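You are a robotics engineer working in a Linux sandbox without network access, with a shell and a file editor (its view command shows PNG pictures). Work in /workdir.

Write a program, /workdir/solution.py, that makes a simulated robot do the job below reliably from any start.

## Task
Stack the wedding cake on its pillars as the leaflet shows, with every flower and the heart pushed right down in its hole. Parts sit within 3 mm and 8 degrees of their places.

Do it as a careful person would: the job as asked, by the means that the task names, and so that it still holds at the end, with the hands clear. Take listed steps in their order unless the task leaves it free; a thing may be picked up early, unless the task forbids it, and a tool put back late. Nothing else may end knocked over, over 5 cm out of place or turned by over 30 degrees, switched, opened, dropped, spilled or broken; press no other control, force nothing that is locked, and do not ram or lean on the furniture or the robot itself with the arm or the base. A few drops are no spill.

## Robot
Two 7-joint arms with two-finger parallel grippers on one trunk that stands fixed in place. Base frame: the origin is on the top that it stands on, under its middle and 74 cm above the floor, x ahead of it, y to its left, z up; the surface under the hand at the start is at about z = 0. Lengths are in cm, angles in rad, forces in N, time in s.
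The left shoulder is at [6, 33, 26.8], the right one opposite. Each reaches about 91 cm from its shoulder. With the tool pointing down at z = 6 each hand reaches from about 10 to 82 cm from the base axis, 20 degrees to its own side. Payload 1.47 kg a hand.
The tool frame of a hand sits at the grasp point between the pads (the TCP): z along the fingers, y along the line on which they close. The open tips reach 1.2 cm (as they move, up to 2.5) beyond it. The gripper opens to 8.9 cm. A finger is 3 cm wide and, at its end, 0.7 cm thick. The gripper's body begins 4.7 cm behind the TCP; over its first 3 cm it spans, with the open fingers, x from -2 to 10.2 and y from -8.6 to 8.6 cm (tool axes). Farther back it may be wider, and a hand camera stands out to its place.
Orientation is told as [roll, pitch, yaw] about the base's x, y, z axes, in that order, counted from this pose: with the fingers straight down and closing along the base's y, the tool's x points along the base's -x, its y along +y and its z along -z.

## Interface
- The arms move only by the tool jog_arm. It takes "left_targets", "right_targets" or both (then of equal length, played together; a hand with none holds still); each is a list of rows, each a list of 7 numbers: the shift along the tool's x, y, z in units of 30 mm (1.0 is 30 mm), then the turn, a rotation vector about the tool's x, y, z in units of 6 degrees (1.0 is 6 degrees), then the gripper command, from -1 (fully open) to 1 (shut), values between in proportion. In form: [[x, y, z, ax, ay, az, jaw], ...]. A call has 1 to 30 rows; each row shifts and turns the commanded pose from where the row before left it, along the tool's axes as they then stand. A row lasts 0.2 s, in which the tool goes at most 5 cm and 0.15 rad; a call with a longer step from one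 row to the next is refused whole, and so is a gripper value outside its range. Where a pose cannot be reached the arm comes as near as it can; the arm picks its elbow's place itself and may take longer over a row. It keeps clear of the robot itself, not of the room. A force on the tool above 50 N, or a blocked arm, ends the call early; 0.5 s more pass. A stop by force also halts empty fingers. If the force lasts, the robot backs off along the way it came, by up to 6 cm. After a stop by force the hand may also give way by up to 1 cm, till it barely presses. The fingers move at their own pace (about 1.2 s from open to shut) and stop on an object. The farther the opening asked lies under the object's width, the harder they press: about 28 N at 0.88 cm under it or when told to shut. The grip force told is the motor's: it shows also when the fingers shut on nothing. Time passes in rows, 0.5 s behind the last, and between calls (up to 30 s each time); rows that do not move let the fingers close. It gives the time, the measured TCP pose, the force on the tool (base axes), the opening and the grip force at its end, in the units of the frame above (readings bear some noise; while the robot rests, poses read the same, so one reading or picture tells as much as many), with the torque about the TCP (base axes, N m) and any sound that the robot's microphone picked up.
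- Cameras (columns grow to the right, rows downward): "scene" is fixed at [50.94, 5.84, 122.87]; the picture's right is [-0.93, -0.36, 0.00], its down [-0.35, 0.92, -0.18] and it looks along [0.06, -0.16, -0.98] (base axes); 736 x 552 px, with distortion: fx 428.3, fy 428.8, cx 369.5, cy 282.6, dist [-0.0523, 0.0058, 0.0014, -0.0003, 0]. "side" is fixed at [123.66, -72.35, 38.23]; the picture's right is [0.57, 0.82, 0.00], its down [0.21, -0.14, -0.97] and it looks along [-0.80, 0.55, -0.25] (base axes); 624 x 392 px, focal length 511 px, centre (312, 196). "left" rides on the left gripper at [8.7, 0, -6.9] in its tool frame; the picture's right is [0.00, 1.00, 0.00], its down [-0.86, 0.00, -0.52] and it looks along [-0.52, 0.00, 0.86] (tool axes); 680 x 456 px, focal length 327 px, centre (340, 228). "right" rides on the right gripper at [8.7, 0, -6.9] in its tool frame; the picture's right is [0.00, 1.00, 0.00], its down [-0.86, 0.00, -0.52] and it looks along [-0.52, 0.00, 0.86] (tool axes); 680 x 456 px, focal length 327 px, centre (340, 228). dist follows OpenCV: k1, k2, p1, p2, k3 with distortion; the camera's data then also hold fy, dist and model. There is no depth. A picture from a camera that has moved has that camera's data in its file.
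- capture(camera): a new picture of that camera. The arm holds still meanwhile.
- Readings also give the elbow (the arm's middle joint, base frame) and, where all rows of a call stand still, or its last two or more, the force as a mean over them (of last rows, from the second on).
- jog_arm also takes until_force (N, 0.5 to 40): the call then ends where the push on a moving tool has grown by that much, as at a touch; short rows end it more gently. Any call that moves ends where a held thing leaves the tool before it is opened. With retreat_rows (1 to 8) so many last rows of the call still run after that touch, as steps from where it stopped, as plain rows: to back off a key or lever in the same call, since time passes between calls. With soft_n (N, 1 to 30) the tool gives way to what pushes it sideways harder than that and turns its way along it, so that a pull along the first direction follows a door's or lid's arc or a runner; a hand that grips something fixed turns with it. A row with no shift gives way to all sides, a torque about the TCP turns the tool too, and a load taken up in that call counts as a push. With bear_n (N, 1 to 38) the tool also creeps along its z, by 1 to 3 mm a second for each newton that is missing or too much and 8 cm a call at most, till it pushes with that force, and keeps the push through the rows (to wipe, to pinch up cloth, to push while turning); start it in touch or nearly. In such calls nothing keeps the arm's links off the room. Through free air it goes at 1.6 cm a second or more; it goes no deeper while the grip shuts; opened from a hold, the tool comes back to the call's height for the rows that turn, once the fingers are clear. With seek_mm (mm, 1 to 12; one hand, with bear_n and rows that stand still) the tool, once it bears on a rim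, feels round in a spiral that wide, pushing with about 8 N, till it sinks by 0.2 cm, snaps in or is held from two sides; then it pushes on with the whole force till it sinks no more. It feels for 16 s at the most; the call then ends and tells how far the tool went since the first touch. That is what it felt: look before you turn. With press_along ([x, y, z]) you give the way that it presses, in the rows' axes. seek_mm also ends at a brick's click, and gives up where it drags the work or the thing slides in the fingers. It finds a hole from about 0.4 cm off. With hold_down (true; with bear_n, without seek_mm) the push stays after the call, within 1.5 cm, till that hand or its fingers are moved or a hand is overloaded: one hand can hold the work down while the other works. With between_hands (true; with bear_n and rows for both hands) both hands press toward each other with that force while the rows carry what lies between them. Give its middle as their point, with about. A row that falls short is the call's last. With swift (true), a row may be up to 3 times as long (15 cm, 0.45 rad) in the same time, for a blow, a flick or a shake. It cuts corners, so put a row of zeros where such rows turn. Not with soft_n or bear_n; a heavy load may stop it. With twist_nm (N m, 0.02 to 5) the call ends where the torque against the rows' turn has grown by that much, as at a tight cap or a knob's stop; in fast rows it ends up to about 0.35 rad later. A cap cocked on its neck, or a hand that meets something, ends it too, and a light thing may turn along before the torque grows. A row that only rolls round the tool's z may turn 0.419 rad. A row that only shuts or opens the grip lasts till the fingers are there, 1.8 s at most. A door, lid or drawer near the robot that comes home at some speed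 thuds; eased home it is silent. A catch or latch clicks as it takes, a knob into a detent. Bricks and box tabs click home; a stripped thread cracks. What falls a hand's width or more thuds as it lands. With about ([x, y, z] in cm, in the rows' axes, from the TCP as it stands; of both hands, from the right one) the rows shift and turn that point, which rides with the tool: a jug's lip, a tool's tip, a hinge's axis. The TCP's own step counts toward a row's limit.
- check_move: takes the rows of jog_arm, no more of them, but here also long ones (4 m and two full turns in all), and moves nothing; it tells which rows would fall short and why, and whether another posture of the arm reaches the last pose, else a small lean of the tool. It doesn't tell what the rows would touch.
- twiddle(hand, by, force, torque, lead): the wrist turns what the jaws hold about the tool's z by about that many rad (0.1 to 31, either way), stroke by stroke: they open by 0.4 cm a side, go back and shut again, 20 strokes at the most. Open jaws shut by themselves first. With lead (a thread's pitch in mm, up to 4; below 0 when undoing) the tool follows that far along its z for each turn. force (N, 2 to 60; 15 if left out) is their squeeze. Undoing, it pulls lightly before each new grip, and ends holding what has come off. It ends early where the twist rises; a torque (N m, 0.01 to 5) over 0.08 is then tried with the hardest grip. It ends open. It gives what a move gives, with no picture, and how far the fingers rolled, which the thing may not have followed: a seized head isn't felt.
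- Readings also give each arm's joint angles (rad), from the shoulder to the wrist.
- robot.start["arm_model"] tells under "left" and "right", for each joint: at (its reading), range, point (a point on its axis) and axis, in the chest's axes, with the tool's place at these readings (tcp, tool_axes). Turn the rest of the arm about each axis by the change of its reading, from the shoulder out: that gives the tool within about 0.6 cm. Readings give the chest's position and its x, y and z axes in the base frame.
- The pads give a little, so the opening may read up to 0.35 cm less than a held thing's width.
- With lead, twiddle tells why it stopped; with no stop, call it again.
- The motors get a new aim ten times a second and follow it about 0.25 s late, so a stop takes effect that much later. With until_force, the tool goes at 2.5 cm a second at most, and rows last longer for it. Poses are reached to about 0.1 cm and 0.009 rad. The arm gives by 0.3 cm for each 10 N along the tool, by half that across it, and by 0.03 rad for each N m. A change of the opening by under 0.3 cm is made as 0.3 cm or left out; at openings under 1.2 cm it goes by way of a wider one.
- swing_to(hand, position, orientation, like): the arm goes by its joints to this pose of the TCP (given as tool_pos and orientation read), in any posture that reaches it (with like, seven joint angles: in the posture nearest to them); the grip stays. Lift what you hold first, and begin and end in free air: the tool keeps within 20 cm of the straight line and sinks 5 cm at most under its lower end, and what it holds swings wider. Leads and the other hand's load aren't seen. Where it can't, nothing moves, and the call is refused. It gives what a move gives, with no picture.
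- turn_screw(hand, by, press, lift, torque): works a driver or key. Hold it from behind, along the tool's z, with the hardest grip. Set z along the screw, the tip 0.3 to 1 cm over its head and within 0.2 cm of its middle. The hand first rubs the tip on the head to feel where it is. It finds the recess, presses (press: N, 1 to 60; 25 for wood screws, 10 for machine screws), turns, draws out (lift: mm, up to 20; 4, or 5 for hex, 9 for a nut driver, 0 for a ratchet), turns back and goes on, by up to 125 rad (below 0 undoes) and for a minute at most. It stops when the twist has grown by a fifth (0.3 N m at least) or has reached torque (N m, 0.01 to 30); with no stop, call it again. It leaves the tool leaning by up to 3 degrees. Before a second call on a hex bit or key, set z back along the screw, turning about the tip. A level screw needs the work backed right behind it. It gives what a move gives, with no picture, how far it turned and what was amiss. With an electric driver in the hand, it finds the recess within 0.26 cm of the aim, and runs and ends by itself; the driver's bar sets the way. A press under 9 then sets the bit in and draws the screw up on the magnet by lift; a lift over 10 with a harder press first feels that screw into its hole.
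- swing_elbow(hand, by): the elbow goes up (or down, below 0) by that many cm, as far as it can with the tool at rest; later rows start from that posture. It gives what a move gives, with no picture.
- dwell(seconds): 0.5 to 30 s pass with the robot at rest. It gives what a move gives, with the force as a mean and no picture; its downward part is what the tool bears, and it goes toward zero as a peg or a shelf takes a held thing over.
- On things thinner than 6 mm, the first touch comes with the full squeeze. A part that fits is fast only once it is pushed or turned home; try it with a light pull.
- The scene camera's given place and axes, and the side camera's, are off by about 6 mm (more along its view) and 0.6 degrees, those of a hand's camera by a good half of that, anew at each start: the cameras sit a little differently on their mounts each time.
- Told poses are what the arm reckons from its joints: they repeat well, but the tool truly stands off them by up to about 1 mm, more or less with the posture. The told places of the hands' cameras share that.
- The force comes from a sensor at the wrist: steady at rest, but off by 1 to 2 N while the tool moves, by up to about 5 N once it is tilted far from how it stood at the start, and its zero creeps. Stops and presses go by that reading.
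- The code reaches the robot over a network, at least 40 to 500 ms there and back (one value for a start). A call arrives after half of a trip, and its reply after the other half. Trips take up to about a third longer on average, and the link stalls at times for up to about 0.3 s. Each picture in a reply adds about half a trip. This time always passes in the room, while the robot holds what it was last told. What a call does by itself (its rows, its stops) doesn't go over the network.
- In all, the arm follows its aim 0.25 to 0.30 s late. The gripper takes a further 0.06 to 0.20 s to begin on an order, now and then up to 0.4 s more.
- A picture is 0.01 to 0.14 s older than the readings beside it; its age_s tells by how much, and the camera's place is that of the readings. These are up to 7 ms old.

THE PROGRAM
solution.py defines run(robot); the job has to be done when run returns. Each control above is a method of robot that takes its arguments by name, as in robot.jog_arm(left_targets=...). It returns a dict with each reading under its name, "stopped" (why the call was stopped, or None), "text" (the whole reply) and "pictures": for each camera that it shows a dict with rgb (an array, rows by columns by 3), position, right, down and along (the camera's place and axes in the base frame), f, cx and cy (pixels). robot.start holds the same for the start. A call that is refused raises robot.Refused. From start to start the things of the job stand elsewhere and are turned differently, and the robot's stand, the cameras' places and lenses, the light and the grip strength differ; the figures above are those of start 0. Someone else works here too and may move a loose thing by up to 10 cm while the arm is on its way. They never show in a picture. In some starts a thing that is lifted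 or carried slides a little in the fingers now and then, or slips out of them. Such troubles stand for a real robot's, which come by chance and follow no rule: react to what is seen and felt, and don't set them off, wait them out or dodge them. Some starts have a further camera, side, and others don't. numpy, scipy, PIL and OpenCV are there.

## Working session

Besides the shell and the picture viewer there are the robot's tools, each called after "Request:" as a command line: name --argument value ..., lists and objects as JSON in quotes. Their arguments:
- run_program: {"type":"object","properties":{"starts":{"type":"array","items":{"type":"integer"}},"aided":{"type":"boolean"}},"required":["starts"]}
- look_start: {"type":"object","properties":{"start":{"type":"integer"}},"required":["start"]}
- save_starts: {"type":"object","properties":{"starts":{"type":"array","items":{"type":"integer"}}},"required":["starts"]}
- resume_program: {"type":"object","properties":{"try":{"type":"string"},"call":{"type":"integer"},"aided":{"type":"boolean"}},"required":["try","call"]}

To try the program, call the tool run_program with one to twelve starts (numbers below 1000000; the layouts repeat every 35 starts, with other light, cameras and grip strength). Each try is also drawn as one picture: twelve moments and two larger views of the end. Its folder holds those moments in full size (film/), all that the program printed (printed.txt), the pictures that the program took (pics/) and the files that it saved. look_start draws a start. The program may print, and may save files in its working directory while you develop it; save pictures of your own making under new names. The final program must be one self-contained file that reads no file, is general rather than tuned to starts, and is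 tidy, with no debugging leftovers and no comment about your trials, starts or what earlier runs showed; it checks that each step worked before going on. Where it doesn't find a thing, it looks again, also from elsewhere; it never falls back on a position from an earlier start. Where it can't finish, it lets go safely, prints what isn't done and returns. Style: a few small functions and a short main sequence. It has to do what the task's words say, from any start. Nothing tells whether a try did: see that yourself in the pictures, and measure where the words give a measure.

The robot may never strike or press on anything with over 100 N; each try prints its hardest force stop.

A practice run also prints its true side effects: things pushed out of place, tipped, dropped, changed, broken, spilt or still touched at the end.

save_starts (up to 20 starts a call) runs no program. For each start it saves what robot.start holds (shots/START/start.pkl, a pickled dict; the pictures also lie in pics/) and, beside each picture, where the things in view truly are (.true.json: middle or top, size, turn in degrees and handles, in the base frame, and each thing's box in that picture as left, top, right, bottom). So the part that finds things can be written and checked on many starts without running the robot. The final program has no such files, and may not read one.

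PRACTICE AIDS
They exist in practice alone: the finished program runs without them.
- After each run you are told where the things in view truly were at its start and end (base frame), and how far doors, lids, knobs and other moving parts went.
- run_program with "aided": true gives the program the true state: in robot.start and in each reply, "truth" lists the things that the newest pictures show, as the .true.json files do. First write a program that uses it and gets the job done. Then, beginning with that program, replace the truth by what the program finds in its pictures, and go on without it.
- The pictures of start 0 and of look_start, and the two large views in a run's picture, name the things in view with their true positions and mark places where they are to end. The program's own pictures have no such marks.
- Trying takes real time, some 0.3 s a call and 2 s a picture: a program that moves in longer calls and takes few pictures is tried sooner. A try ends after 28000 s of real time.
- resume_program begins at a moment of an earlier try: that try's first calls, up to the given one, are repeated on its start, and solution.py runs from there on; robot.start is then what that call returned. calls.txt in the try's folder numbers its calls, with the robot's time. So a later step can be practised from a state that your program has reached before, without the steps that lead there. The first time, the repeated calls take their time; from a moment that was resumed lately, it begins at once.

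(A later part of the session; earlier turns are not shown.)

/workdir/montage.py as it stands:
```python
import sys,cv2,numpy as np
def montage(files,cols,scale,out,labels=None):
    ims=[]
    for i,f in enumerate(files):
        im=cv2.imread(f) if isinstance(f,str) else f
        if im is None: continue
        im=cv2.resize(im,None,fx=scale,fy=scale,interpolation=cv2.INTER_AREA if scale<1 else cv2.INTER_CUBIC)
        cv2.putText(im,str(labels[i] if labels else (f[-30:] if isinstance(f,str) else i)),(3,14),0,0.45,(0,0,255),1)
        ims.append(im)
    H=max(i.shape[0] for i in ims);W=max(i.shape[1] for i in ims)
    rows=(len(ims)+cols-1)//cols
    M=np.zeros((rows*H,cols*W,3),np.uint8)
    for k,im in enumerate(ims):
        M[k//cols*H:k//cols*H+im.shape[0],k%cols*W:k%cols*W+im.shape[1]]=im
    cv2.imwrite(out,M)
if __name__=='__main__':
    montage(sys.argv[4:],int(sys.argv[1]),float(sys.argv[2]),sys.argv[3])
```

```bash
cd /workdir && cat src/f_tiers.py src/g_run.py src/z_dev.py
```

```text
# ---------------------------------------------------------------- tiers

CRADLE_GAP = 5.0
HAND_RISE = 9                           # how far above the plate the hands begin and end
SQUEEZE, WIDE, WIDER = -0.3, 0.8, 1.3   # how far outside its rim the fingers carry it, come down and go up

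Hold = namedtuple("Hold", "cost side offset rotation postures")


def cradle(plate, tilt, lean):
    """A hand at the +x side of a plate, its slanted fingers under the rim: pose from the plate's middle."""
    rotation = turn(X, lean) @ tool(180 * (tilt > 0), tilt)
    edges = np.array([[-1.55 * np.sign(tilt), side * CRADLE_GAP / 2, tip_reach(CRADLE_GAP) - 1.7] for side in (-1, 1)]) @ rotation.T
    edges += np.outer((edges[:, 2].mean() - edges[:, 2]) / rotation[2, 2], rotation[:, 2])
    chord = edges[1] - edges[0]
    outward = unit(np.cross(chord, UP)) * np.sign(chord[1])
    square = turn(UP, -bearing(outward))
    return square @ (outward * np.sqrt(plate ** 2 - chord @ chord / 4) - edges.mean(0)), square @ rotation


def carry_path(start, goal, spin):
    """Middles and turns of a tier on its way up, across and down."""
    high = max(start[2], goal[2]) + 2.5
    corners = np.array([[*start, 0], [*start[:2], high, 0], [*goal[:2], high, spin], [*goal, spin]])
    return np.concatenate([np.linspace(a, b, count, endpoint=False) for a, b, count in zip(corners, corners[1:], (5, 12, 1))] + [corners[3:]])


def holds(world, arm, tier, path):
    """The holds by which this hand can carry a tier along a path."""
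    shapes = list(product((-14, -20, -28, 16, 25), (-24, -12, 0, 12, 24)))
    sides = np.arange(-10, 135, 5.0) + 180 * (arm is world.right)
    local = [cradle(tier.plate, *shape) for shape in shapes]
    offsets = np.concatenate([turn(UP, sides) @ position for position, _ in local])
    rotations = np.concatenate([turn(UP, sides) @ rotation for _, rotation in local])
    costs = np.repeat([abs(lean) / 40 + abs(abs(tilt) - 22) / 30 for tilt, lean in shapes], len(sides))
    sides, solids = np.tile(sides, len(shapes)), world.solids(without=tier)

    def poses(station, out, rise=0, keep=slice(None)):
        spin = turn(UP, station[3])
        return station[:3] + rise * UP + (offsets + out * heading(sides))[keep] @ spin.T, spin @ rotations[keep]

    room = np.min([hand_room(*poses(path[k], out), CRADLE_GAP, solids) for k, out in ((0, 0), (0, WIDE), (1, 0), (-1, 0), (-1, WIDER))], 0)
    keep = np.flatnonzero(room > 0.2)
    if not len(keep):
        return []
    q, awkward = arm.chain.postures(*poses(path[0], WIDE, 0, keep), arm.side)
    entry, able = arm.chain.inverse(*poses(path[0], WIDE, HAND_RISE, keep), q, 10)
    postures = [entry, q]
    for station, out, rise in [(station, 0, 0) for station in path] + [(path[-1], WIDER, HAND_RISE * share) for share in (0, 0.5, 1)]:
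        q, reached = arm.chain.inverse(*poses(station, out, rise, keep), q, 5)
        able &= reached & (np.abs(q - postures[-1]).max(1) < 0.7)
        postures.append(q)
    postures = np.stack(postures, 1)
    elbow = postures[..., 3]
    costs = costs[keep] + 1.5 * (2 - room[keep]).clip(0) + awkward / 2 + 4 * np.maximum(elbow - 2.9, 0.9 - elbow).clip(0).max(1)
    return [Hold(costs[i], sides[k], offsets[k], rotations[k], postures[i]) for i, k in enumerate(keep) if able[i] and np.isfinite(costs[i])]


def plan_carry(world, tier, goal, yaw):
    """Paths for a tier, each with two holds that lie about opposite each other and keep the arms apart; the best first."""
    plans, least = [], wrap(yaw - tier.yaw, 120)
    for spin in (least, least - 120 * np.sign(least)):
        path = carry_path(tier.base, goal, spin)
        plans += [(a.cost + b.cost + abs(b.side - a.side - 180) / 10 + abs(spin) / 60, path, a, b)
                  for a, b in product(holds(world, world.left, tier, path), holds(world, world.right, tier, path)) if abs(b.side - a.side - 180) <= 15]
    for _, path, left, right in sorted(plans, key=lambda plan: plan[0]):
        if all(clearance(*world.right.body(q[None]), world.left.solids(other)) > 0 for q, other in zip(right.postures[::4], left.postures[::4])):
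            yield path, {world.left: left, world.right: right}


class Cradle:
    """Both hands, moved as one about the middle of a tier."""

    def __init__(self, world, grips):
        self.world, self.grips = world, grips
        self.aims = {arm: arm.pose for arm in grips}

    def move(self, stations, out, step=1.5, **guard):
        """Goes through stations (x, y, z, turn), the fingers `out` from the rim; tells whether it was stopped."""
        rows = {arm: [] for arm in self.grips}
        for *middle, spin in stations:
            goals = {arm: (middle + turn(UP, spin) @ (hold.offset + out * heading(hold.side)), turn(UP, spin) @ hold.rotation)
                     for arm, hold in self.grips.items()}
            count = max(len(rows_between(self.aims[arm], goals[arm], arm.jaw, step)) for arm in rows)
            for arm in rows:
                rows[arm] += rows_between(self.aims[arm], goals[arm], arm.jaw, step, count)
            self.aims = goals
        for first in range(0, len(rows[self.world.left]), 30):
            if self.world.call("jog_arm", **{f"{arm.name}_targets": rows[arm][first:first + 30] for arm in rows}, **guard)["stopped"]:
                self.aims = {arm: arm.pose for arm in rows}
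                return True
        return False

    def weight(self):
        self.world.call("dwell", seconds=0.5)
        log("  forces", [arm.read("contact_force") for arm in self.grips])
        return -sum(arm.read("contact_force")[2] for arm in self.grips)

    def release(self, station):
        self.move([station - [0, 0, 0.2, 0]], SQUEEZE, 0.3)
        self.move([station - [0, 0, 0.2, 0]], WIDER, 0.3)
        self.move([station + [0, 0, HAND_RISE, 0]], WIDER + 0.5)


def reach_for(world, tier, below):
    """Brings both hands over the rim of a tier; gives its path and the hands."""
    goal = np.array([*below.base[:2], below.part(len(below.slots) - 1).along(0)[2]])
    for arm in (world.left, world.right):
        arm.fingers(CRADLE_GAP)
    for (path, grips), order in product(islice(plan_carry(world, tier, goal, below.yaw), 0, 30, 10), (1, -1)):
        try:
            for arm, hold in list(grips.items())[::order]:
                arm.travel(tier.base + hold.offset + WIDE * heading(hold.side) + HAND_RISE * UP, hold.rotation, hold.postures[0])
            log("carry", tier.name, tier.base.round(2), "spin", path[-1, 3].round(), [(h.side, h.cost.round(1)) for h in grips.values()])
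            return path, Cradle(world, grips)
        except Trouble as trouble:
            log("  other order", trouble, say=True)
            clear_hands(world)
    raise Trouble(f"there is no way to hold the {tier.name}")


def find_pegs(hands, station, weight):
    """Lowers the tier, feeling round until the pegs under its plate sink into the pillars; gives that station."""
    for offset in [np.zeros(3), *0.4 * heading(np.arange(0, 360, 60.0))]:
        there = station + [*offset, 0]
        hands.move([there + [0, 0, 1.3, 0]], SQUEEZE, 0.5)
        free = hands.weight()
        hands.move([there + [0, 0, 0.5, 0]], SQUEEZE, 0.3)
        if hands.weight() > free - 0.6 * weight:
            return there
        log("PEGS missed", offset, say=True)
        hands.move([there + [0, 0, 1.3, 0]], SQUEEZE, 0.5)


def carry(hands, path):
    """Takes a tier to its place, or else leaves it on its stand; tells whether it is in place."""
    if hands.move(path[:1], WIDE, until_force=5):
        hands.move([path[0] + [0, 0, HAND_RISE, 0]], WIDE)
        return False
    empty = hands.weight()
    hands.move(path[:1], SQUEEZE, 0.3)
    hands.move([path[0] + [0, 0, 1.5, 0]], SQUEEZE, 0.4)
    weight = hands.weight() - empty
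    log("  weight", round(weight, 1))
    if weight > 0.7:
        hands.move(path[1:-1], SQUEEZE)
        if (station := find_pegs(hands, path[-1], weight)) is not None:
            hands.release(station)
            return True
        hands.move(path[-2:0:-1], SQUEEZE)
    hands.release(path[0])
    return False


def holes_show(world, tier):
    """Whether the hands' cameras see the bare tier where it was found."""
    views = [world.capture("left"), world.capture("right")]
    seen = [any(view.shows(tier.hole(slot)) and view.darkness(tier.hole(slot), kind.hole, 0.4)[1].max() > 0.25 for view in views)
            for slot, (kind, _, _) in enumerate(tier.slots)]
    return np.mean(seen) >= 0.5


def stack(world, tier, below):
    """Moves a tier from its stand onto the pillars of the one below, and sees that it sits there."""
    for attempt in range(4):
        path, hands = reach_for(world, tier, below)
        still_there = attempt > 0 or holes_show(world, tier)
        placed = still_there and carry(hands, path)
        if placed:
            world.fixed.append(solid(tier.base, 0, STAND_TOP, 0.8 * tier.radius))
            tier.base, tier.yaw = path[-1, :3], tier.yaw + path[-1, 3]
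        world.right.park()
        remeasure(world, tier, world.left)
        log("  placed", still_there, placed, (tier.base - path[-1, :3]).round(2), round(wrap(tier.yaw - below.yaw, 120), 1), say=not placed)
        if placed:
            if norm(tier.base - path[-1, :3]) > 0.5 or abs(wrap(tier.yaw - below.yaw, 120)) > 6:
                raise Trouble(f"the {tier.name} sits askew on its pillars")
            return
        remeasure(world, below, world.right)
    raise Trouble(f"the {tier.name} cannot be set on its pillars")


# ---------------------------------------------------------------- the job

def report(world, trouble):
    print(f"Stopped: {trouble}.")
    for tier in world.tiers:
        lacking = [kind.name for slot, (kind, _, _) in enumerate(tier.slots) if slot not in tier.filled]
        if tier is not world.tiers[0] and (tier.base is None or tier.base[2] <= STAND_TOP):
            print(f"Not done: the {tier.name} is not on its pillars.")
        if lacking:
            print(f"Not done: the {tier.name} lacks {', '.join(lacking)}.")


def clear_hands(world):
    with suppress(Trouble):
        if world.right.load:
            lay_down(world, world.right)
    for arm in (world.right, world.left):
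        with suppress(Trouble):
            arm.park()


def run(robot):
    world = World(robot)
    bottom, middle, top = world.tiers
    try:
        survey(world)
        decorate(world, bottom)
        stack(world, middle, bottom)
        decorate(world, middle)
        stack(world, top, middle)
        decorate(world, top)
    except Trouble as trouble:
        log("TROUBLE", str(trouble), record=dump(world))
        report(world, trouble)
    clear_hands(world)
    log("end", say=True, record=dump(world))

import pickle as _pickle
import time as _time
_LOG = {"calls": 0, "t": 0, "records": [], "shots": 0, "began": _time.time(), "truth": None}
np.set_printoptions(suppress=True, legacy="1.25")
_plain_call = World.call


def _counted(self, control, **arguments):
    try:
        reply = _plain_call(self, control, **arguments)
    except self.robot.Refused as error:
        log("REFUSED", control, str(error)[:150], np.round(arguments.get("position", 0), 1), np.round(arguments.get("like", 0), 2))
        raise
    if _LOG["t"] > 1000:
        raise TimeoutError("practice limit")
    _LOG["calls"] += 1
    _LOG["shots"] += control == "capture"
    _LOG["t"] = reply.get("t") or _LOG["t"]
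    if control == "capture" and reply.get("truth") is not None:
        _LOG["records"].append((_LOG["shots"], ("truth",), reply["truth"]))
    if reply.get("stopped") and "changed by as much as was asked" not in reply["stopped"]:
        log("STOPPED", control, reply["stopped"][:200], "gap", reply.get("right_finger_gap"), "load", bool(self.right.load))
    if reply.get("sound"):
        log("SOUND", reply["sound"], say=True)
    return reply


World.call = _counted


def dump(world):
    return dict(state={k: v for k, v in world.state.items() if k != "pictures"}, holders=[(h.base, h.yaw, h.front, set(h.filled)) for h in (world.rack, *world.tiers)],
                fixed=list(world.fixed), mounts=world.mounts, asked=(world.left.asked, world.right.asked), load=world.right.load, loose=list(world.loose))


def _plain(v):
    return dict(vars(v), kind=v.kind.name) if isinstance(v, Part) else [_plain(x) for x in v] if isinstance(v, list) else v


def log(*words, record=None, say=False):
    stamp = f"[{_LOG['calls']}|p{_LOG['shots']}|{_LOG['t']:.0f}s|{(_time.time() - _LOG['began']) / 60:.0f}m]"
    with open("log.txt", "a") as file:
        print(stamp, *words, file=file)
    if say:
        print(stamp, *words)
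    if record is not None:
        _LOG["records"].append((_LOG["shots"], tuple(map(str, words[:2])), {k: _plain(v) for k, v in record.items()}))
        _pickle.dump(_LOG["records"], open("records.pkl", "wb"))


_job = run


def run(robot):
    import traceback
    try:
        _job(robot)
    except Exception:
        log("CRASH", traceback.format_exc()[-1200:])
        print("CRASH", traceback.format_exc()[-120:])
```

```bash
cd /workdir && cat src/c_see.py; cat dev/offline.py; ls dev tmp | head -80
```

```text
# ---------------------------------------------------------------- pictures

SOCKET = 0.5    # radius of the socket in a pillar's cap


class View:
    """A picture with its camera; `mount` corrects the camera's told place and axes."""

    def __init__(self, camera, picture, mount):
        self.camera, self.picture, self.mount = camera, picture, mount
        self.focal = np.array([picture["f"], picture.get("fy", picture["f"])])
        self.centre = np.array([picture["cx"], picture["cy"]])
        self.dist = np.zeros(5) if picture.get("dist") is None else np.array(picture["dist"], float)
        self.rgb = cv2.GaussianBlur(np.asarray(picture["rgb"], np.float32), (0, 0), 0.7)
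        self.grey = self.rgb.mean(2)
        self.found = {}

    @property
    def frame(self):
        axes = np.array([self.picture[axis] for axis in ("right", "down", "along")]).T
        return self.picture["position"] + axes @ self.mount[:3], axes @ Rotation.from_rotvec(self.mount[3:], degrees=True).as_matrix()

    def pixel(self, points):
        origin, axes = self.frame
        local = (points - origin) @ axes
        x, y = np.moveaxis(local[..., :2] / local[..., 2:].clip(0.1), -1, 0)
        k1, k2, p1, p2, k3 = self.dist
        r2 = x * x + y * y
        gain = 1 + r2 * (k1 + r2 * (k2 + r2 * k3))
        bent = [x * gain + 2 * p1 * x * y + p2 * (r2 + 2 * x * x), y * gain + p1 * (r2 + 2 * y * y) + 2 * p2 * x * y]
        return np.stack(bent, -1) * self.focal + self.centre

    def rays(self, pixels):
        """Lines of sight, scaled to unit depth."""
        flat = ((pixels - self.centre) / self.focal).reshape(-1, 2)
        if len(flat):
            flat = cv2.undistortPoints(flat[:, None], np.eye(3), self.dist)[:, 0]
        return np.c_[flat, np.ones(len(flat))] @ self.frame[1].T

    def sample(self, image, points, outside=0.0):
        pixels = self.pixel(points)
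        return map_coordinates(image, [pixels[..., 1], pixels[..., 0]], order=1, cval=outside)

    def shows(self, points):
        pixels = self.pixel(points)
        return ((pixels > 8) & (pixels < np.array(self.grey.shape[::-1]) - 8)).all(-1)

    @cached_property
    def tints(self):
        """How red and how blue each pixel is against green, without the picture's colour cast."""
        logs = np.log(self.rgb + 10)
        tints = logs[..., ::2] - logs[..., 1:2]
        plain = (np.abs(tints).max(2) < 0.2) & (self.grey > 60)
        return np.moveaxis(tints - np.median(tints[plain], 0), 2, 0)

    @cached_property
    def greenness(self):
        return (-self.tints.max(0)).clip(0, 0.3)

    def mask(self, colour):
        red, blue = self.tints
        if colour in ("yellow", "gold"):
            return (red > 0.02) & (blue < -0.08) & ((red - blue) * np.sqrt(self.grey / 200) > 0.21)
        if colour == "red":
            return (red > 0.33) & (blue > -0.08) & (red > blue)
        return (blue > 0.14) & (red > 0.03) & (red < blue)

    def bloom(self, colour):
        """Petals of this colour, and calyxes and stems."""
        return np.uint8(self.mask(colour) | (self.greenness > 0.1))

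    def blobs(self, colour):
        """Patches of a colour: their middles, and their longer and shorter radii, in pixels."""
        if colour not in self.found:
            if colour == "dark":
                masks = [self.grey < 0.72 * cv2.morphologyEx(self.grey, cv2.MORPH_CLOSE, np.ones((size, size))) for size in (11, 25, 57)]
            else:
                masks = [cv2.morphologyEx(np.uint8(self.mask(colour)), cv2.MORPH_CLOSE, np.ones((3, 3)))]
            found = []
            for outline in (line for mask in masks for line in cv2.findContours(np.uint8(mask), cv2.RETR_LIST, cv2.CHAIN_APPROX_NONE)[0]):
                moments, area = cv2.moments(outline), -cv2.contourArea(outline, True)
                if area > 2:
                    spread = np.linalg.eigvalsh([[moments["mu20"], moments["mu11"]], [moments["mu11"], moments["mu02"]]])
                    radii = 2 * np.sqrt(spread[::-1].clip(0) / area)
                    if area > 0.8 * np.pi * radii.prod():
                        found.append([moments["m10"] / area, moments["m01"] / area, *radii + 0.5])
            self.found[colour] = np.reshape(found, (-1, 4))
        return self.found[colour]

    def spots(self, colour, height, radius):
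        """Where round patches of this colour and size lie, if they are at this height."""
        blobs, origin = self.blobs(colour), self.frame[0]
        rays = self.rays(blobs[:, :2])
        depth = (height - origin[2]) / rays[:, 2]
        size = np.sqrt(blobs[:, 2] * blobs[:, 3]) * depth / self.focal[0] / radius
        return (origin + rays * depth[:, None])[(size > 0.6) & (size < 1.5) & (blobs[:, 2] < 2.2 * blobs[:, 3])]

    def spot_near(self, colour, point, radius, within):
        spots = self.spots(colour, point[2], radius)
        if len(spots) and norm(spots - point).min() < within:
            return spots[norm(spots - point).argmin()]

    def plain_round(self, point, radius):
        """Whether the level surface round a disc is plain, as it is round a hole."""
        around = self.sample(self.grey, point + (radius + 0.7) * heading(np.arange(0, 360, 30.0)))
        return around.min() > 0.75 * around.max()

    def hole_near(self, point, radius, within):
        """The exact middle of a hole, from its rim."""
        middle = self.spot_near("dark", point, radius, within)
        if middle is None:
            return None
        spokes, steps = heading(np.arange(0, 360, 10.0)), np.linspace(0.4, 1.7, 40) * radius
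        for _ in range(2):
            profiles = self.sample(self.grey, middle + spokes[:, None] * steps[:, None])
            rim = steps[np.gradient(profiles, axis=1).argmax(1)]
            fit = least_squares(lambda v: spokes[:, :2] @ v[:2] + v[2] - rim, [0, 0, radius], loss="cauchy", f_scale=0.02)
            middle = middle + [*fit.x[:2], 0]
        return middle if np.median(np.abs(fit.fun)) < 0.04 else None

    def darkness(self, point, radius, reach):
        """Shifts in pixels round a point, and for each how much darker a level disc there is than its rim."""
        shifts = np.transpose(grid(*[np.linspace(-reach, reach, 61)] * 2)) * self.focal / norm(point - self.frame[0])
        spokes = heading(np.arange(0, 360, 20.0))
        inside, outside = (map_coordinates(np.log(self.grey + 10), (self.pixel(point + r * spokes) + shifts[:, None]).T[::-1], order=1, mode="nearest")
                           for r in (0.6 * radius, radius + 0.25))
        return shifts, np.percentile(outside, 25, axis=0) - inside.mean(0)

    def line_up(self, hole, radius):
        """Shifts the picture so that the hole near this point falls on it; tells whether there is one."""
        shifts, contrast = self.darkness(hole, radius, 0.8)
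        if contrast.max() < 0.12:
            return False
        self.centre = self.centre + np.average(shifts, 0, (contrast - 0.85 * contrast.max()).clip(0))
        return True

    def has(self, part):
        """Whether the part is seen to be at this pose: a pillar by its socket, others by their colour."""
        if part.kind.colour == "white":
            return self.darkness(part.along(0), SOCKET, 0.4)[1].max() > 0.15
        spokes = turn(unit(part.head - self.frame[0]), np.arange(0, 360, 30.0)) @ self.frame[1][:, 0]
        points = part.head + np.multiply.outer([0.2, 0.45, 0.7], spokes) * part.kind.width / 2
        return self.sample(np.float32(self.bloom(part.kind.colour)), points).mean() > 0.3

    def patches(self, colour, known):
        """Middles and radii, in pixels, of the heads of a colour, apart from the known round things."""
        _, labels = cv2.connectedComponents(cv2.morphologyEx(self.bloom(colour), cv2.MORPH_CLOSE, np.ones((5, 5))))
        labels *= self.mask(colour)
        hulls = [cv2.moments(cv2.convexHull(cv2.findNonZero(np.uint8(labels == label)))) for label in np.flatnonzero(np.bincount(labels.ravel()) > 12) if label]
        found = np.reshape([[hull["m10"] / hull["m00"], hull["m01"] / hull["m00"], np.sqrt(hull["m00"] / np.pi)] for hull in hulls if hull["m00"]], (-1, 3))
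        for point, radius in known:
            found = found[norm(np.cross(unit(self.rays(found[:, :2])), point - self.frame[0])) > radius]
        return found


def crossings(first, second, first_pixels, second_pixels):
    """Where pairs of lines of sight come nearest, and by how much they miss each other."""
    a, b, start, base = unit(first.rays(first_pixels)), unit(second.rays(second_pixels)), first.frame[0], second.frame[0] - first.frame[0]
    normal = np.cross(a, b)
    s, t = ((np.cross(base, ray) * normal).sum(1) / (norm(normal) ** 2).clip(1e-9) for ray in (b, a))
    near, far = start + s[:, None] * a, start + base + t[:, None] * b
    return (near + far) / 2, np.where((s > 5) & (t > 5) & (norm(normal) > 0.12), norm(near - far), np.inf)


def heads(first, second, kind, known=()):
    """Places where both views show a patch of the colour and size of this kind's head."""
    pairs = np.reshape(list(product(first.patches(kind.colour, known), second.patches(kind.colour, known))), (-1, 2, 3))
    points, miss = crossings(first, second, pairs[:, 0, :2], pairs[:, 1, :2])
    sizes = np.array([pairs[:, k, 2] * ((points - view.frame[0]) @ view.frame[1][:, 2]) / view.focal[0] for k, view in enumerate((first, second))])
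    sizes /= 1.8 if kind is HEART else kind.width / 2
    return points[(miss < 0.9) & (sizes.min(0) > 0.4) & (sizes.max(0) < 1.4) & (points[:, 2] > -1)]


def flower_at(head, kind, views):
    """The pose of the flower whose head is about here. One that shows no stem can only be standing on it."""
    rise, stem = np.linspace(-1, 1, 1500), kind.length - kind.head
    axes = heading(137.5 * np.arange(len(rise))) * np.sqrt(1 - rise ** 2)[:, None] + np.outer(rise, UP)
    stems = head + axes[:, None] * np.linspace(kind.head + 0.8, stem, 8)[:, None]
    green = sum(np.sqrt(view.sample(cv2.dilate(view.greenness, np.ones((3, 3))), stems).mean(1)) for view in views) * (stems[:, -1, 2] > -0.5)
    best = green.argmax()
    log("  stem", kind.name, head.round(2), axes[best].round(2), green[best].round(2))
    if abs(head[2] - stem) < 0.6 and (green[best] < 1 or axes[best, 2] < -0.9):
        return Part(kind, head * [1, 1, 0], -UP, X)
    if green[best] < 0.7:
        return None
    part = refit(Part(kind, stems[best, -1], axes[best], X), views, 0.8)
    if part.axis[2] > 0.97:
        return Part(kind, np.array([*part.along(2.5)[:2], part.tip[2]]), UP, X)
    return part


def textured_points(first, second):
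    """Points on printed or patterned things that both views show."""
    (here, looks), (there, others) = (cv2.SIFT_create(contrastThreshold=0.015).detectAndCompute(np.uint8(view.grey), None) for view in (first, second))
    if min(len(here), len(there)) < 2:
        return np.zeros((0, 3))
    pairs = [(*here[best.queryIdx].pt, *there[best.trainIdx].pt) for best, next_best in cv2.BFMatcher().knnMatch(looks, others, 2)
             if best.distance < 0.75 * next_best.distance]
    points, miss = crossings(first, second, *np.split(np.reshape(pairs, (-1, 4)), 2, 1))
    points = points[miss < 0.6]
    return points[cKDTree(points).query_ball_point(points, 5, return_length=True) > 3]


def marks(holder):
    """What may be seen of each slot: its hole, or its flower's head. Yields slot, colour, point, radius."""
    for slot, (kind, _, _) in enumerate(holder.slots):
        yield slot, "dark", holder.hole(slot), kind.hole
        if kind in FLOWERS and slot in holder.filled:
            yield slot, kind.colour, holder.part(slot).head, kind.width / 2


def locate(holder, views, level, near=None):
    """Finds the pattern of a holder whose underside is at `level`; tells whether it did. A head counts more than a hole."""
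    model = replace(holder, base=level * UP, yaw=0.0)
    pairs = [(slot, 1.1 if colour == "dark" else 1.5, *point[:2], *spot[:2]) for view in views for slot, colour, point, radius in marks(model)
             for spot in view.spots(colour, point[2], radius) if norm(spot) < 110 and (colour != "dark" or view.plain_round(spot, radius))]
    if not pairs:
        return False
    (slots, weights), own, seen = np.array(pairs)[:, :2].T, np.array(pairs)[:, 2:4], np.array(pairs)[:, 4:]
    period, votes = 120 if holder.plate else 360, []
    for yaw in range(0, period, 2):
        centres = seen - own @ turn(UP, yaw)[:2, :2].T
        tree, support = cKDTree(centres), np.zeros((len(pairs), len(holder.slots)))
        close = tree.sparse_distance_matrix(tree, 0.7, output_type="ndarray")
        np.maximum.at(support, (close["i"], slots[close["j"]].astype(int)), weights[close["j"]] - close["v"] / 5)
        evidence = support.sum(1) * (near is None or norm(centres - near[:2]) < 13)
        votes.append((evidence.max(), yaw, norm(centres - centres[evidence.argmax()]) < 0.7))
    evidence, yaw, agree = max(votes, key=lambda vote: vote[0])
    locate.last = evidence, max(v[0] for v in votes if abs(wrap(v[1] - yaw, period)) > 15)
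    if evidence < (4 if holder.plate else 9.5):
        return False
    fit = least_squares(lambda v: (own[agree] @ turn(UP, v[2])[:2, :2].T + v[:2] - seen[agree]).ravel(), [*seen[agree].mean(0), yaw])
    holder.base = np.array([*fit.x[:2], level])
    holder.yaw += wrap(fit.x[2] - holder.yaw, period)
    return True


def refine(holders, views, mounts=()):
    """Fits the holders' poses, and the mounts given, to the marks in the views."""
    sightings = []
    for view, holder in product(views, holders):
        for index, (_, colour, point, radius) in enumerate(marks(holder)):
            distance = norm(point - view.frame[0])
            spot = view.hole_near(point, radius, 0.8) if colour == "dark" else view.spot_near(colour, point, radius, 0.8)
            if spot is not None and distance < 60:
                blur = 0.3 if point[2] == holder.hole(0)[2] else 0.3 + 30 / distance
                sightings.append((view, holder, index, view.pixel(spot), blur))

    def misses(values):
        for holder, (x, y, yaw) in zip(holders, values[:3 * len(holders)].reshape(-1, 3)):
            holder.base, holder.yaw = np.array([x, y, holder.base[2]]), yaw
        for mount, value in zip(mounts, values[3 * len(holders):].reshape(-1, 6)):
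            mount[:] = value
        points = {holder: [mark[2] for mark in marks(holder)] for holder in holders}
        seen = [(view.pixel(points[holder][index]) - pixel) / blur for view, holder, index, pixel, blur in sightings]
        return np.concatenate(seen + [mount / 0.35 for mount in mounts] + [(values - first) / 20])

    first = np.concatenate([[*holder.base[:2], holder.yaw] for holder in holders] + list(mounts))
    misses(least_squares(misses, first, loss="soft_l1", max_nfev=25).x)


def occupancy(holder, views):
    """The slots whose part is seen, and the others whose hole is seen."""
    slots = range(len(holder.slots))
    taken = {slot for view, slot in product(views, slots) if view.has(holder.part(slot))}
    holes = {slot for view, slot in product(views, slots) if view.spot_near("dark", holder.hole(slot), holder.slots[slot][0].hole, 0.5) is not None}
    return taken, holes - taken


def outline_score(view, kind, tips, axes):
    """How well the outline of the stem or shaft fits the picture, for each of many poses."""
    taper = 2.2 * kind.shank
    bare = kind.sink - 0.5 if kind in FLOWERS else kind.length - 4
    up = np.r_[np.linspace(0.25, 1, 4) * taper, np.linspace(taper, bare, 9)[1:]]
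    radii = np.interp(up, [0, taper], [kind.tip, kind.shank])
    sight = unit(tips - view.frame[0])
    side = unit(np.cross(axes, sight))
    forward = np.cross(sight, side)
    middles = tips[:, None] - up[:, None] * axes[:, None]
    blur = 1.3 * norm(tips[0] - view.frame[0]) / view.focal[0]
    end = tips + kind.tip * np.abs((sight * axes).sum(1))[:, None] * forward
    edges = [(middles + sign * radii[:, None] * side[:, None], sign * side[:, None]) for sign in (-1, 1)] + [(end[:, None], forward[:, None])]
    scores = []
    for points, outward in edges:
        if kind in FLOWERS:
            step = view.sample(view.greenness, points - blur * outward) - view.sample(view.greenness, points + blur * outward)
        else:
            step = norm(np.stack([view.sample(image, points - blur * outward) - view.sample(image, points + blur * outward)
                                  for image in (np.log(view.grey + 10), *view.tints)], -1))
        scores.append(np.sqrt(step.clip(0, 0.5) + 0.01).mean(1))
    return np.sqrt(scores[0] * scores[1]) + 0.25 * scores[2]


def refit(part, views, reach):
    """The pose near this one whose outline fits the views best; `reach` is how far it may be off."""
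    kind, head, tip = part.kind, part.head, part.tip
    offsets = np.linspace(-1, 1, 25)
    at_head, at_tip = np.array(grid(offsets, offsets))[..., None]
    for scale in (reach, reach / 2, 0.2, 0.1):
        for view in views + [None] * (kind in FLOWERS):
            axis = unit(tip - head)
            if view:
                side = unit(np.cross(axis, tip - view.frame[0]))
                heads, tips = head + at_head * scale * side / 2, tip + at_tip * scale * side
            else:
                heads, tips = [end + np.outer(offsets * min(scale, 1), axis) for end in (head, tip)]
            score = sum(outline_score(one, kind, tips, unit(tips - heads)) for one in ([view] if view else views))
            score -= (0.1 if kind in FLOWERS else 0.6) * norm(heads - part.head) + 0.02 * norm(tips - part.tip)
            head, tip = heads[score.argmax()], tips[score.argmax()]
    return Part(kind, tip, unit(tip - head), part.face)


import sys,time;sys.path.insert(0,'/workdir')
exec(open('/workdir/solution.py').read())
import geo,glob,os,pickle
def V(f,mount=None):
    return View(f.split('_')[-1][:-4],geo.loadpic(f),np.zeros(6) if mount is None else mount)
sys.path.insert(0,'/workdir/dev')
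from show import pics
from montage import montage
def recs(run): return pickle.load(open(f'/workdir/runs/{run}'+'/records.pkl','rb'))
@cache
def mounts(run): return next(r[2]['mounts'] for r in recs(run) if isinstance(r[2],dict) and 'mounts' in r[2])
def PV(run,n):
    f=pics(run)[n-1];v=V(f);v.mount=mounts(run)[v.camera];return v
KINDS={k.name:k for k in (RED,PURPLE,DAISY,HEART,LONG,SHORT)}
def mkpart(d): return Part(KINDS[d['kind']],d['tip'],d['axis'],d['face'])
def draw(v,parts,half=60,k=3,at=None):
    c=v.pixel(parts[0].tip*.7+.3*parts[0].head if at is None else at);M=np.array([[k,0,k*(half-c[0])],[0,k,k*(half-c[1])]])
    im=cv2.warpAffine(np.ascontiguousarray(v.picture['rgb'][...,::-1]),M,(2*half*k,2*half*k),flags=cv2.INTER_CUBIC)
    for p,col in zip(parts,((0,0,255),(255,128,0),(0,255,255))):
        K=p.kind;side=unit(np.cross(p.axis,p.tip-v.frame[0]))
        for s in(-1,1):
            up=np.r_[0,np.linspace(2.2*K.shank,K.length-K.head,10)];r=np.r_[K.tip,[K.shank]*9,K.width/2]
            for u in v.pixel(p.tip-up[:,None]*p.axis+s*r[:,None]*side): cv2.circle(im,tuple(np.round(M@[*u,1]).astype(int)),1,col,-1)
    return im
def hovers(run,kinds=None,half=None,k=None):
    ims=[];lab=[]
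    for n,w,r in recs(run):
        if w[0]!='hover' or (kinds and w[1] not in kinds): continue
        views=[PV(run,n-1),PV(run,n)];P,R=r['pose'];p=mkpart(r['load']).moved(P,R);t=time.time();f=refit(p,views,1.0)
        print(run,n,w[1],((f.tip-p.tip)@R).round(2),((f.head-p.head)@R).round(2),[outline_score(v,p.kind,f.tip[None],f.axis[None])[0].round(2) for v in views],round(time.time()-t,2))
        for v in views: ims.append(draw(v,[f,p],*((half,k) if half else (45,3) if p.kind.shank<.5 else (68,2))));lab.append(f'{run} p{n}')
    return ims,lab
class _R:
    class Refused(Exception): pass
def restore(run,key='RETRY',nth=0):
    r=[r[2] for r in recs(run) if r[1][0]==key][nth];rob=_R();rob.start=r['state'];w=World(rob)
    for h,(b,y,f,fl) in zip((w.rack,*w.tiers),r['holders']): h.base,h.yaw,h.front,h.filled=b,y,f,set(fl)
    w.fixed=r['fixed'];w.left.asked,w.right.asked=r['asked'];w.right.load=r['load'] and mkpart(r['load']);w.loose=[mkpart(p) for p in r['loose']];return w
def nearest(arm,q,solids):
    (c,),rad=arm.body(np.array(q)[None]);d=np.array([[clearance(c[None,i:i+1],rad[i],[s])[0] for s in solids] for i in range(len(c))]);i,j=np.unravel_index(d.argmin(),d.shape)
    p,R=[v[0] for v in arm.chain.forward(np.array(q)[None])[:2]]
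    return round(float(d.min()),2),((c[i]-p)@R).round(1).tolist(),np.round(solids[j][:5],1).tolist()
dev:
base0.py
brief.py
e1.py
e2.py
e3.py
e4.py
e5.py
ed.py
explore1.py
explore2.py
explore3.py
feas.py
handov.py
kin0.py
meas1.py
meas2.py
mock.py
mock_strays.py
offline.py
overlay.py
pole.py
show.py

tmp:
a.txt
b.txt
b75.txt
b87.txt
b91.txt
b98.txt
corr0.pkl
d_job.py
exp1.py
m.png
m1.png
m2.png
m3.png
ma.txt
mb.txt
q1.py
q10.py
q2.py
q3.py
q4.py
q5.py
q6.py
q7.py
q8.py
q9.py
scenA.py
src_v1
t1.py
t2.py
t3.py
t4.py
t5.py
t6.py
```

```bash
cd /workdir && grep -hE "REFUSED" runs/01[2-5]*/log.txt | cut -c1-200 | head -60; grep -n -B3 -A14 "gripped" runs/015_start75/log.txt | tail -40 | cut -c1-220
```

```text
[65|p21|118s|8m] REFUSED swing_to it found no way there; nothing moved [51.4 -0.5 15.9] [ 0.62  0.36 -0.    1.77  0.    1.01  0.62]
[66|p21|120s|8m] REFUSED swing_to it found no way there; nothing moved [51.4 -0.5 15.9] [ 0.62  0.36 -0.    1.77  0.    1.01  0.62]
[67|p21|121s|8m] REFUSED swing_to it found no way there; nothing moved [51.4 -0.5 15.9] [ 0.62  0.36 -0.    1.77  0.    1.01  0.62]
[68|p21|124s|9m] REFUSED swing_to it found no way there; nothing moved [51.4 -0.5 15.9] [ 0.62  0.36 -0.    1.77  0.    1.01  0.62]
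[69|p21|126s|9m] REFUSED swing_to it found no way there; nothing moved [51.4 -0.5 15.9] [ 0.62  0.36 -0.    1.77  0.    1.01  0.62]
[70|p21|128s|9m] REFUSED swing_to it found no way there; nothing moved [51.4 -0.5 15.9] [ 0.62  0.36 -0.    1.77  0.    1.01  0.62]
[71|p21|130s|9m] REFUSED swing_to it found no way there; nothing moved [51.4 -0.5 15.9] [ 0.62  0.36 -0.    1.77  0.    1.01  0.62]
[72|p21|131s|9m] REFUSED swing_to it found no way there; nothing moved [51.4 -0.5 15.9] [ 0.62  0.36 -0.    1.77  0.    1.01  0.62]
[73|p21|133s|9m] REFUSED swing_to it found no way there; nothing moved [51.4 -0.5 15.9] [ 0.62  0.36 -0.    1.77  0.    1.01  0.62]
[77|p23|139s|10m] REFUSED swing_to it found no way there; nothing moved [51.4 -0.4 15.9] [ 0.62  0.36 -0.    1.77  0.    1.01  0.62]
[78|p23|142s|10m] REFUSED swing_to it found no way there; nothing moved [51.4 -0.4 15.9] [ 0.62  0.36 -0.    1.77  0.    1.01  0.62]
[79|p23|144s|10m] REFUSED swing_to it found no way there; nothing moved [51.4 -0.4 15.9] [ 0.62  0.36 -0.    1.77  0.    1.01  0.62]
[80|p23|147s|10m] REFUSED swing_to it found no way there; nothing moved [51.4 -0.4 15.9] [ 0.62  0.36 -0.    1.77  0.    1.01  0.62]
[81|p23|149s|11m] REFUSED swing_to it found no way there; nothing moved [51.4 -0.4 15.9] [ 0.62  0.36 -0.    1.77  0.    1.01  0.62]
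[82|p23|152s|11m] REFUSED swing_to it found no way there; nothing moved [51.4 -0.4 15.9] [ 0.62  0.36 -0.    1.77  0.    1.01  0.62]
[83|p23|154s|11m] REFUSED swing_to it found no way there; nothing moved [51.4 -0.4 15.9] [ 0.62  0.36 -0.    1.77  0.    1.01  0.62]
[84|p23|156s|11m] REFUSED swing_to it found no way there; nothing moved [51.4 -0.4 15.9] [ 0.62  0.36 -0.    1.77  0.    1.01  0.62]
[85|p23|158s|11m] REFUSED swing_to it found no way there; nothing moved [51.4 -0.4 15.9] [ 0.62  0.36 -0.    1.77  0.    1.01  0.62]
[89|p25|164s|12m] REFUSED swing_to it found no way there; nothing moved [51.4 -0.5 15.9] [ 0.62  0.36 -0.    1.78  0.    1.01  0.62]
[90|p25|167s|12m] REFUSED swing_to it found no way there; nothing moved [51.4 -0.5 15.9] [ 0.62  0.36 -0.    1.78  0.    1.01  0.62]
[91|p25|169s|12m] REFUSED swing_to it found no way there; nothing moved [51.4 -0.5 15.9] [ 0.62  0.36 -0.    1.78  0.    1.01  0.62]
[92|p25|171s|12m] REFUSED swing_to it found no way there; nothing moved [51.4 -0.5 15.9] [ 0.62  0.36 -0.    1.78  0.    1.01  0.62]
[93|p25|174s|12m] REFUSED swing_to it found no way there; nothing moved [51.4 -0.5 15.9] [ 0.62  0.36 -0.    1.78  0.    1.01  0.62]
[94|p25|175s|12m] REFUSED swing_to it found no way there; nothing moved [51.4 -0.5 15.9] [ 0.62  0.36 -0.    1.78  0.    1.01  0.62]
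[95|p25|178s|12m] REFUSED swing_to it found no way there; nothing moved [51.4 -0.5 15.9] [ 0.62  0.36 -0.    1.78  0.    1.01  0.62]
[96|p25|179s|13m] REFUSED swing_to it found no way there; nothing moved [51.4 -0.5 15.9] [ 0.62  0.36 -0.    1.78  0.    1.01  0.62]
[97|p25|182s|13m] REFUSED swing_to it found no way there; nothing moved [51.4 -0.5 15.9] [ 0.62  0.36 -0.    1.78  0.    1.01  0.62]
[101|p27|187s|13m] REFUSED swing_to it found no way there; nothing moved [51.4 -0.5 15.9] [ 0.62  0.36 -0.    1.77  0.    1.01  0.62]
[102|p27|190s|13m] REFUSED swing_to it found no way there; nothing moved [51.4 -0.5 15.9] [ 0.62  0.36 -0.    1.77  0.    1.01  0.62]
[103|p27|191s|14m] REFUSED swing_to it found no way there; nothing moved [51.4 -0.5 15.9] [ 0.62  0.36 -0.    1.77  0.    1.01  0.62]
[104|p27|194s|14m] REFUSED swing_to it found no way there; nothing moved [51.4 -0.5 15.9] [ 0.62  0.36 -0.    1.77  0.    1.01  0.62]
[105|p27|196s|14m] REFUSED swing_to it found no way there; nothing moved [51.4 -0.5 15.9] [ 0.62  0.36 -0.    1.77  0.    1.01  0.62]
[106|p27|198s|14m] REFUSED swing_to it found no way there; nothing moved [51.4 -0.5 15.9] [ 0.62  0.36 -0.    1.77  0.    1.01  0.62]
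[107|p27|200s|14m] REFUSED swing_to it found no way there; nothing moved [51.4 -0.5 15.9] [ 0.62  0.36 -0.    1.77  0.    1.01  0.62]
[108|p27|202s|15m] REFUSED swing_to it found no way there; nothing moved [51.4 -0.5 15.9] [ 0.62  0.36 -0.    1.77  0.    1.01  0.62]
[109|p27|204s|15m] REFUSED swing_to it found no way there; nothing moved [51.4 -0.5 15.9] [ 0.62  0.36 -0.    1.77  0.    1.01  0.62]
[113|p29|211s|15m] REFUSED swing_to it found no way there; nothing moved [51.4 -0.4 15.9] [ 0.62  0.36 -0.    1.77  0.    1.01  0.62]
[114|p29|214s|16m] REFUSED swing_to it found no way there; nothing moved [51.4 -0.4 15.9] [ 0.62  0.36 -0.    1.77  0.    1.01  0.62]
[115|p29|216s|16m] REFUSED swing_to it found no way there; nothing moved [51.4 -0.4 15.9] [ 0.62  0.36 -0.    1.77  0.    1.01  0.62]
[116|p29|218s|16m] REFUSED swing_to it found no way there; nothing moved [51.4 -0.4 15.9] [ 0.62  0.36 -0.    1.77  0.    1.01  0.62]
[117|p29|221s|16m] REFUSED swing_to it found no way there; nothing moved [51.4 -0.4 15.9] [ 0.62  0.36 -0.    1.77  0.    1.01  0.62]
[118|p29|223s|16m] REFUSED swing_to it found no way there; nothing moved [51.4 -0.4 15.9] [ 0.62  0.36 -0.    1.77  0.    1.01  0.62]
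[119|p29|225s|17m] REFUSED swing_to it found no way there; nothing moved [51.4 -0.4 15.9] [ 0.62  0.36 -0.    1.77  0.    1.01  0.62]
[120|p29|228s|17m] REFUSED swing_to it found no way there; nothing moved [51.4 -0.4 15.9] [ 0.62  0.36 -0.    1.77  0.    1.01  0.62]
[121|p29|229s|17m] REFUSED swing_to it found no way there; nothing moved [51.4 -0.4 15.9] [ 0.62  0.36 -0.    1.77  0.    1.01  0.62]
[64|p21|98s|7m] REFUSED swing_to it found no way there; nothing moved [48.2 -4.8 15.7] [ 0.59  0.2   0.    2.01 -0.    0.94  0.59]
[65|p21|99s|7m] REFUSED swing_to it found no way there; nothing moved [48.2 -4.8 15.7] [ 0.59  0.2   0.    2.01 -0.    0.94  0.59]
[66|p21|100s|7m] REFUSED swing_to it found no way there; nothing moved [48.2 -4.8 15.7] [ 0.59  0.2   0.    2.01 -0.    0.94  0.59]
[67|p21|102s|7m] REFUSED swing_to it found no way there; nothing moved [48.2 -4.8 15.7] [ 0.59  0.2   0.    2.01 -0.    0.94  0.59]
[68|p21|104s|8m] REFUSED swing_to it found no way there; nothing moved [48.2 -4.8 15.7] [ 0.59  0.2   0.    2.01 -0.    0.94  0.59]
[69|p21|105s|8m] REFUSED swing_to it found no way there; nothing moved [48.2 -4.8 15.7] [ 0.59  0.2   0.    2.01 -0.    0.94  0.59]
[70|p21|107s|8m] REFUSED swing_to it found no way there; nothing moved [48.2 -4.8 15.7] [ 0.59  0.2   0.    2.01 -0.    0.94  0.59]
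[71|p21|108s|8m] REFUSED swing_to it found no way there; nothing moved [48.2 -4.8 15.7] [ 0.59  0.2   0.    2.01 -0.    0.94  0.59]
[72|p21|110s|8m] REFUSED swing_to it found no way there; nothing moved [48.2 -4.8 15.7] [ 0.59  0.2   0.    2.01 -0.    0.94  0.59]
[76|p23|114s|9m] REFUSED swing_to it found no way there; nothing moved [48.2 -4.9 15.7] [ 0.59  0.2   0.    2.01 -0.    0.94  0.59]
[77|p23|116s|9m] REFUSED swing_to it found no way there; nothing moved [48.2 -4.9 15.7] [ 0.59  0.2   0.    2.01 -0.    0.94  0.59]
[78|p23|117s|9m] REFUSED swing_to it found no way there; nothing moved [48.2 -4.9 15.7] [ 0.59  0.2   0.    2.01 -0.    0.94  0.59]
[79|p23|118s|9m] REFUSED swing_to it found no way there; nothing moved [48.2 -4.9 15.7] [ 0.59  0.2   0.    2.01 -0.    0.94  0.59]
[80|p23|119s|9m] REFUSED swing_to it found no way there; nothing moved [48.2 -4.9 15.7] [ 0.59  0.2   0.    2.01 -0.    0.94  0.59]
[81|p23|120s|9m] REFUSED swing_to it found no way there; nothing moved [48.2 -4.9 15.7] [ 0.59  0.2   0.    2.01 -0.    0.94  0.59]
60-[215|p55|311s|20m]   push 3 depth 6.58 of 6.55 True [0.  0.5 0.7] 1.92
61-[218|p56|314s|21m]   after True
62-[221|p57|317s|21m] before pick short pillar seen True cost 0.0 axis [0. 0. 1.] z [ 0.  0. -1.]
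63:[223|p57|321s|21m]   gripped 1.92 28.1 [-0.4  0.7  0.1]
64-[229|p59|327s|21m] sight short pillar tip [-0.24 -0.09  0.  ] head [-0. -0.  0.] [array([ 0.08, -0.21]), array([ 0.03, -0.05])] gap 1.92
65-[231|p59|333s|22m]   push 3 depth 6.56 of 6.55 True [-0.3  0.2  0.4] 1.92
66-[234|p60|335s|22m]   after True
67-[237|p61|338s|22m] before pick short pillar seen True cost 0.0 axis [0. 0. 1.] z [ 0.  0. -1.]
68:[239|p61|342s|23m]   gripped 1.92 28.5 [-0.2  0.3  0.3]
69-[245|p63|350s|23m] sight short pillar tip [-0.04 -0.06  0.  ] head [-0.  0.  0.] [array([-0.04, -0.24]), array([-0.06, -0.1 ])] gap 1.92
70-[247|p63|356s|24m]   push 3 depth 6.56 of 6.55 True [0.  0.5 0.8] 1.92
71-[250|p64|358s|24m]   after True
72-[253|p65|362s|24m] checked middle tier [0, 1, 2, 3, 4, 5] [] [49.24 -6.15 14.35] 14.9
73-[257|p65|374s|25m] carry top tier [24.67 27.02  4.  ] spin -0.0 [(45.0, 0.4), (225.0, 0.2)]
74-[261|p67|379s|25m]   forces [array([ 0.3, -0.5,  0.1]), array([-0.2,  0.7,  0. ])]
75-[264|p67|383s|25m]   forces [array([ 2. ,  1.7, -0.9]), array([-2.4, -1.3, -1. ])]
76-[264|p67|383s|25m]   weight 2.0
77-[268|p67|398s|26m]   forces [array([ 2.1,  2.2, -0.9]), array([-2.3, -1.7, -0.6])]
78-[270|p67|400s|27m]   forces [array([ 2.7,  2.4, -0.7]), array([-2.6, -2.2, -0.6])]
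79-[277|p68|412s|27m]   placed True True [0.02 0.01 0.  ] -0.9
80-[280|p69|415s|28m] spotted
81-[282|p70|417s|28m] spotted ('yellow', 80.0, -20.0, 1.0)
82-[288|p73|428s|28m]   stem daisy [ 80.1  -19.8    0.48] [ 0.01 -0.07  1.  ] 1.49
83-[288|p73|428s|28m] examine daisy [[80.1, -19.8, 0.4], [80.1, -19.8, 0.5], [80.1, -19.8, 0.5]] (array([ 80.09, -19.81,   0.49]), array([0., 0., 1.]))
84-[291|p74|434s|29m] before pick daisy seen True cost 0.88 axis [ 0.83  0.   -0.56] z [ 0.72  0.41 -0.56]
85:[293|p74|438s|29m]   gripped 0.67 27.7 [-0.5  0.8  0. ]
86-[294|p74|439s|29m] REFUSED swing_to it found no way there; nothing moved [ 33.8 -26.    7.8] [ 0.12 -0.51  0.28  3.11  0.81  0.25  2.25]
87-[294|p74|439s|29m] REFUSED swing_to it found no way there; nothing moved [ 65.1 -18.9  18.6] [-0.02  0.23  0.21  2.26 -0.29 -0.09  1.57]
88-[294|p74|439s|29m] REFUSED swing_to it found no way there; nothing moved [ 75.5 -18.4  17.5] [-0.09  0.6   0.17  1.84 -0.83 -0.26  1.23]
89-[294|p74|439s|29m] REFUSED swing_to it found no way there; nothing moved [ 33.8 -26.    7.8] [ 0.12 -0.51  0.28  3.11  0.81  0.25  2.25]
90-[294|p74|439s|29m] REFUSED swing_to it found no way there; nothing moved [ 65.1 -18.9  18.6] [-0.02  0.23  0.21  2.26 -0.29 -0.09  1.57]
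91-[294|p74|439s|29m] REFUSED swing_to it found no way there; nothing moved [ 75.5 -18.4  17.5] [-0.09  0.6   0.17  1.84 -0.83 -0.26  1.23]
92-[294|p74|439s|29m] REFUSED swing_to it found no way there; nothing moved [ 33.8 -26.    7.8] [ 0.12 -0.51  0.28  3.11  0.81  0.25  2.25]
93-[294|p74|439s|29m] REFUSED swing_to it found no way there; nothing moved [ 65.1 -18.9  18.6] [-0.02  0.23  0.21  2.26 -0.29 -0.09  1.57]
94-[294|p74|439s|29m] REFUSED swing_to it found no way there; nothing moved [ 75.5 -18.4  17.5] [-0.09  0.6   0.17  1.84 -0.83 -0.26  1.23]
95-[294|p74|439s|29m] RETRY Trouble('the right arm cannot swing there')
96-[294|p74|439s|29m] REFUSED swing_to it found no way there; nothing moved [ 33.8 -26.    7.8] [ 0.12 -0.51  0.28  3.11  0.81  0.25  2.25]
97-[294|p74|439s|29m] REFUSED swing_to it found no way there; nothing moved [ 65.1 -18.9  18.6] [-0.02  0.23  0.21  2.26 -0.29 -0.09  1.57]
98-[294|p74|439s|29m] REFUSED swing_to it found no way there; nothing moved [ 75.5 -18.4  17.5] [-0.09  0.6   0.17  1.84 -0.83 -0.26  1.23]
99-[294|p74|439s|29m] REFUSED swing_to it found no way there; nothing moved [ 33.8 -26.    7.8] [ 0.12 -0.51  0.28  3.11  0.81  0.25  2.25]
```

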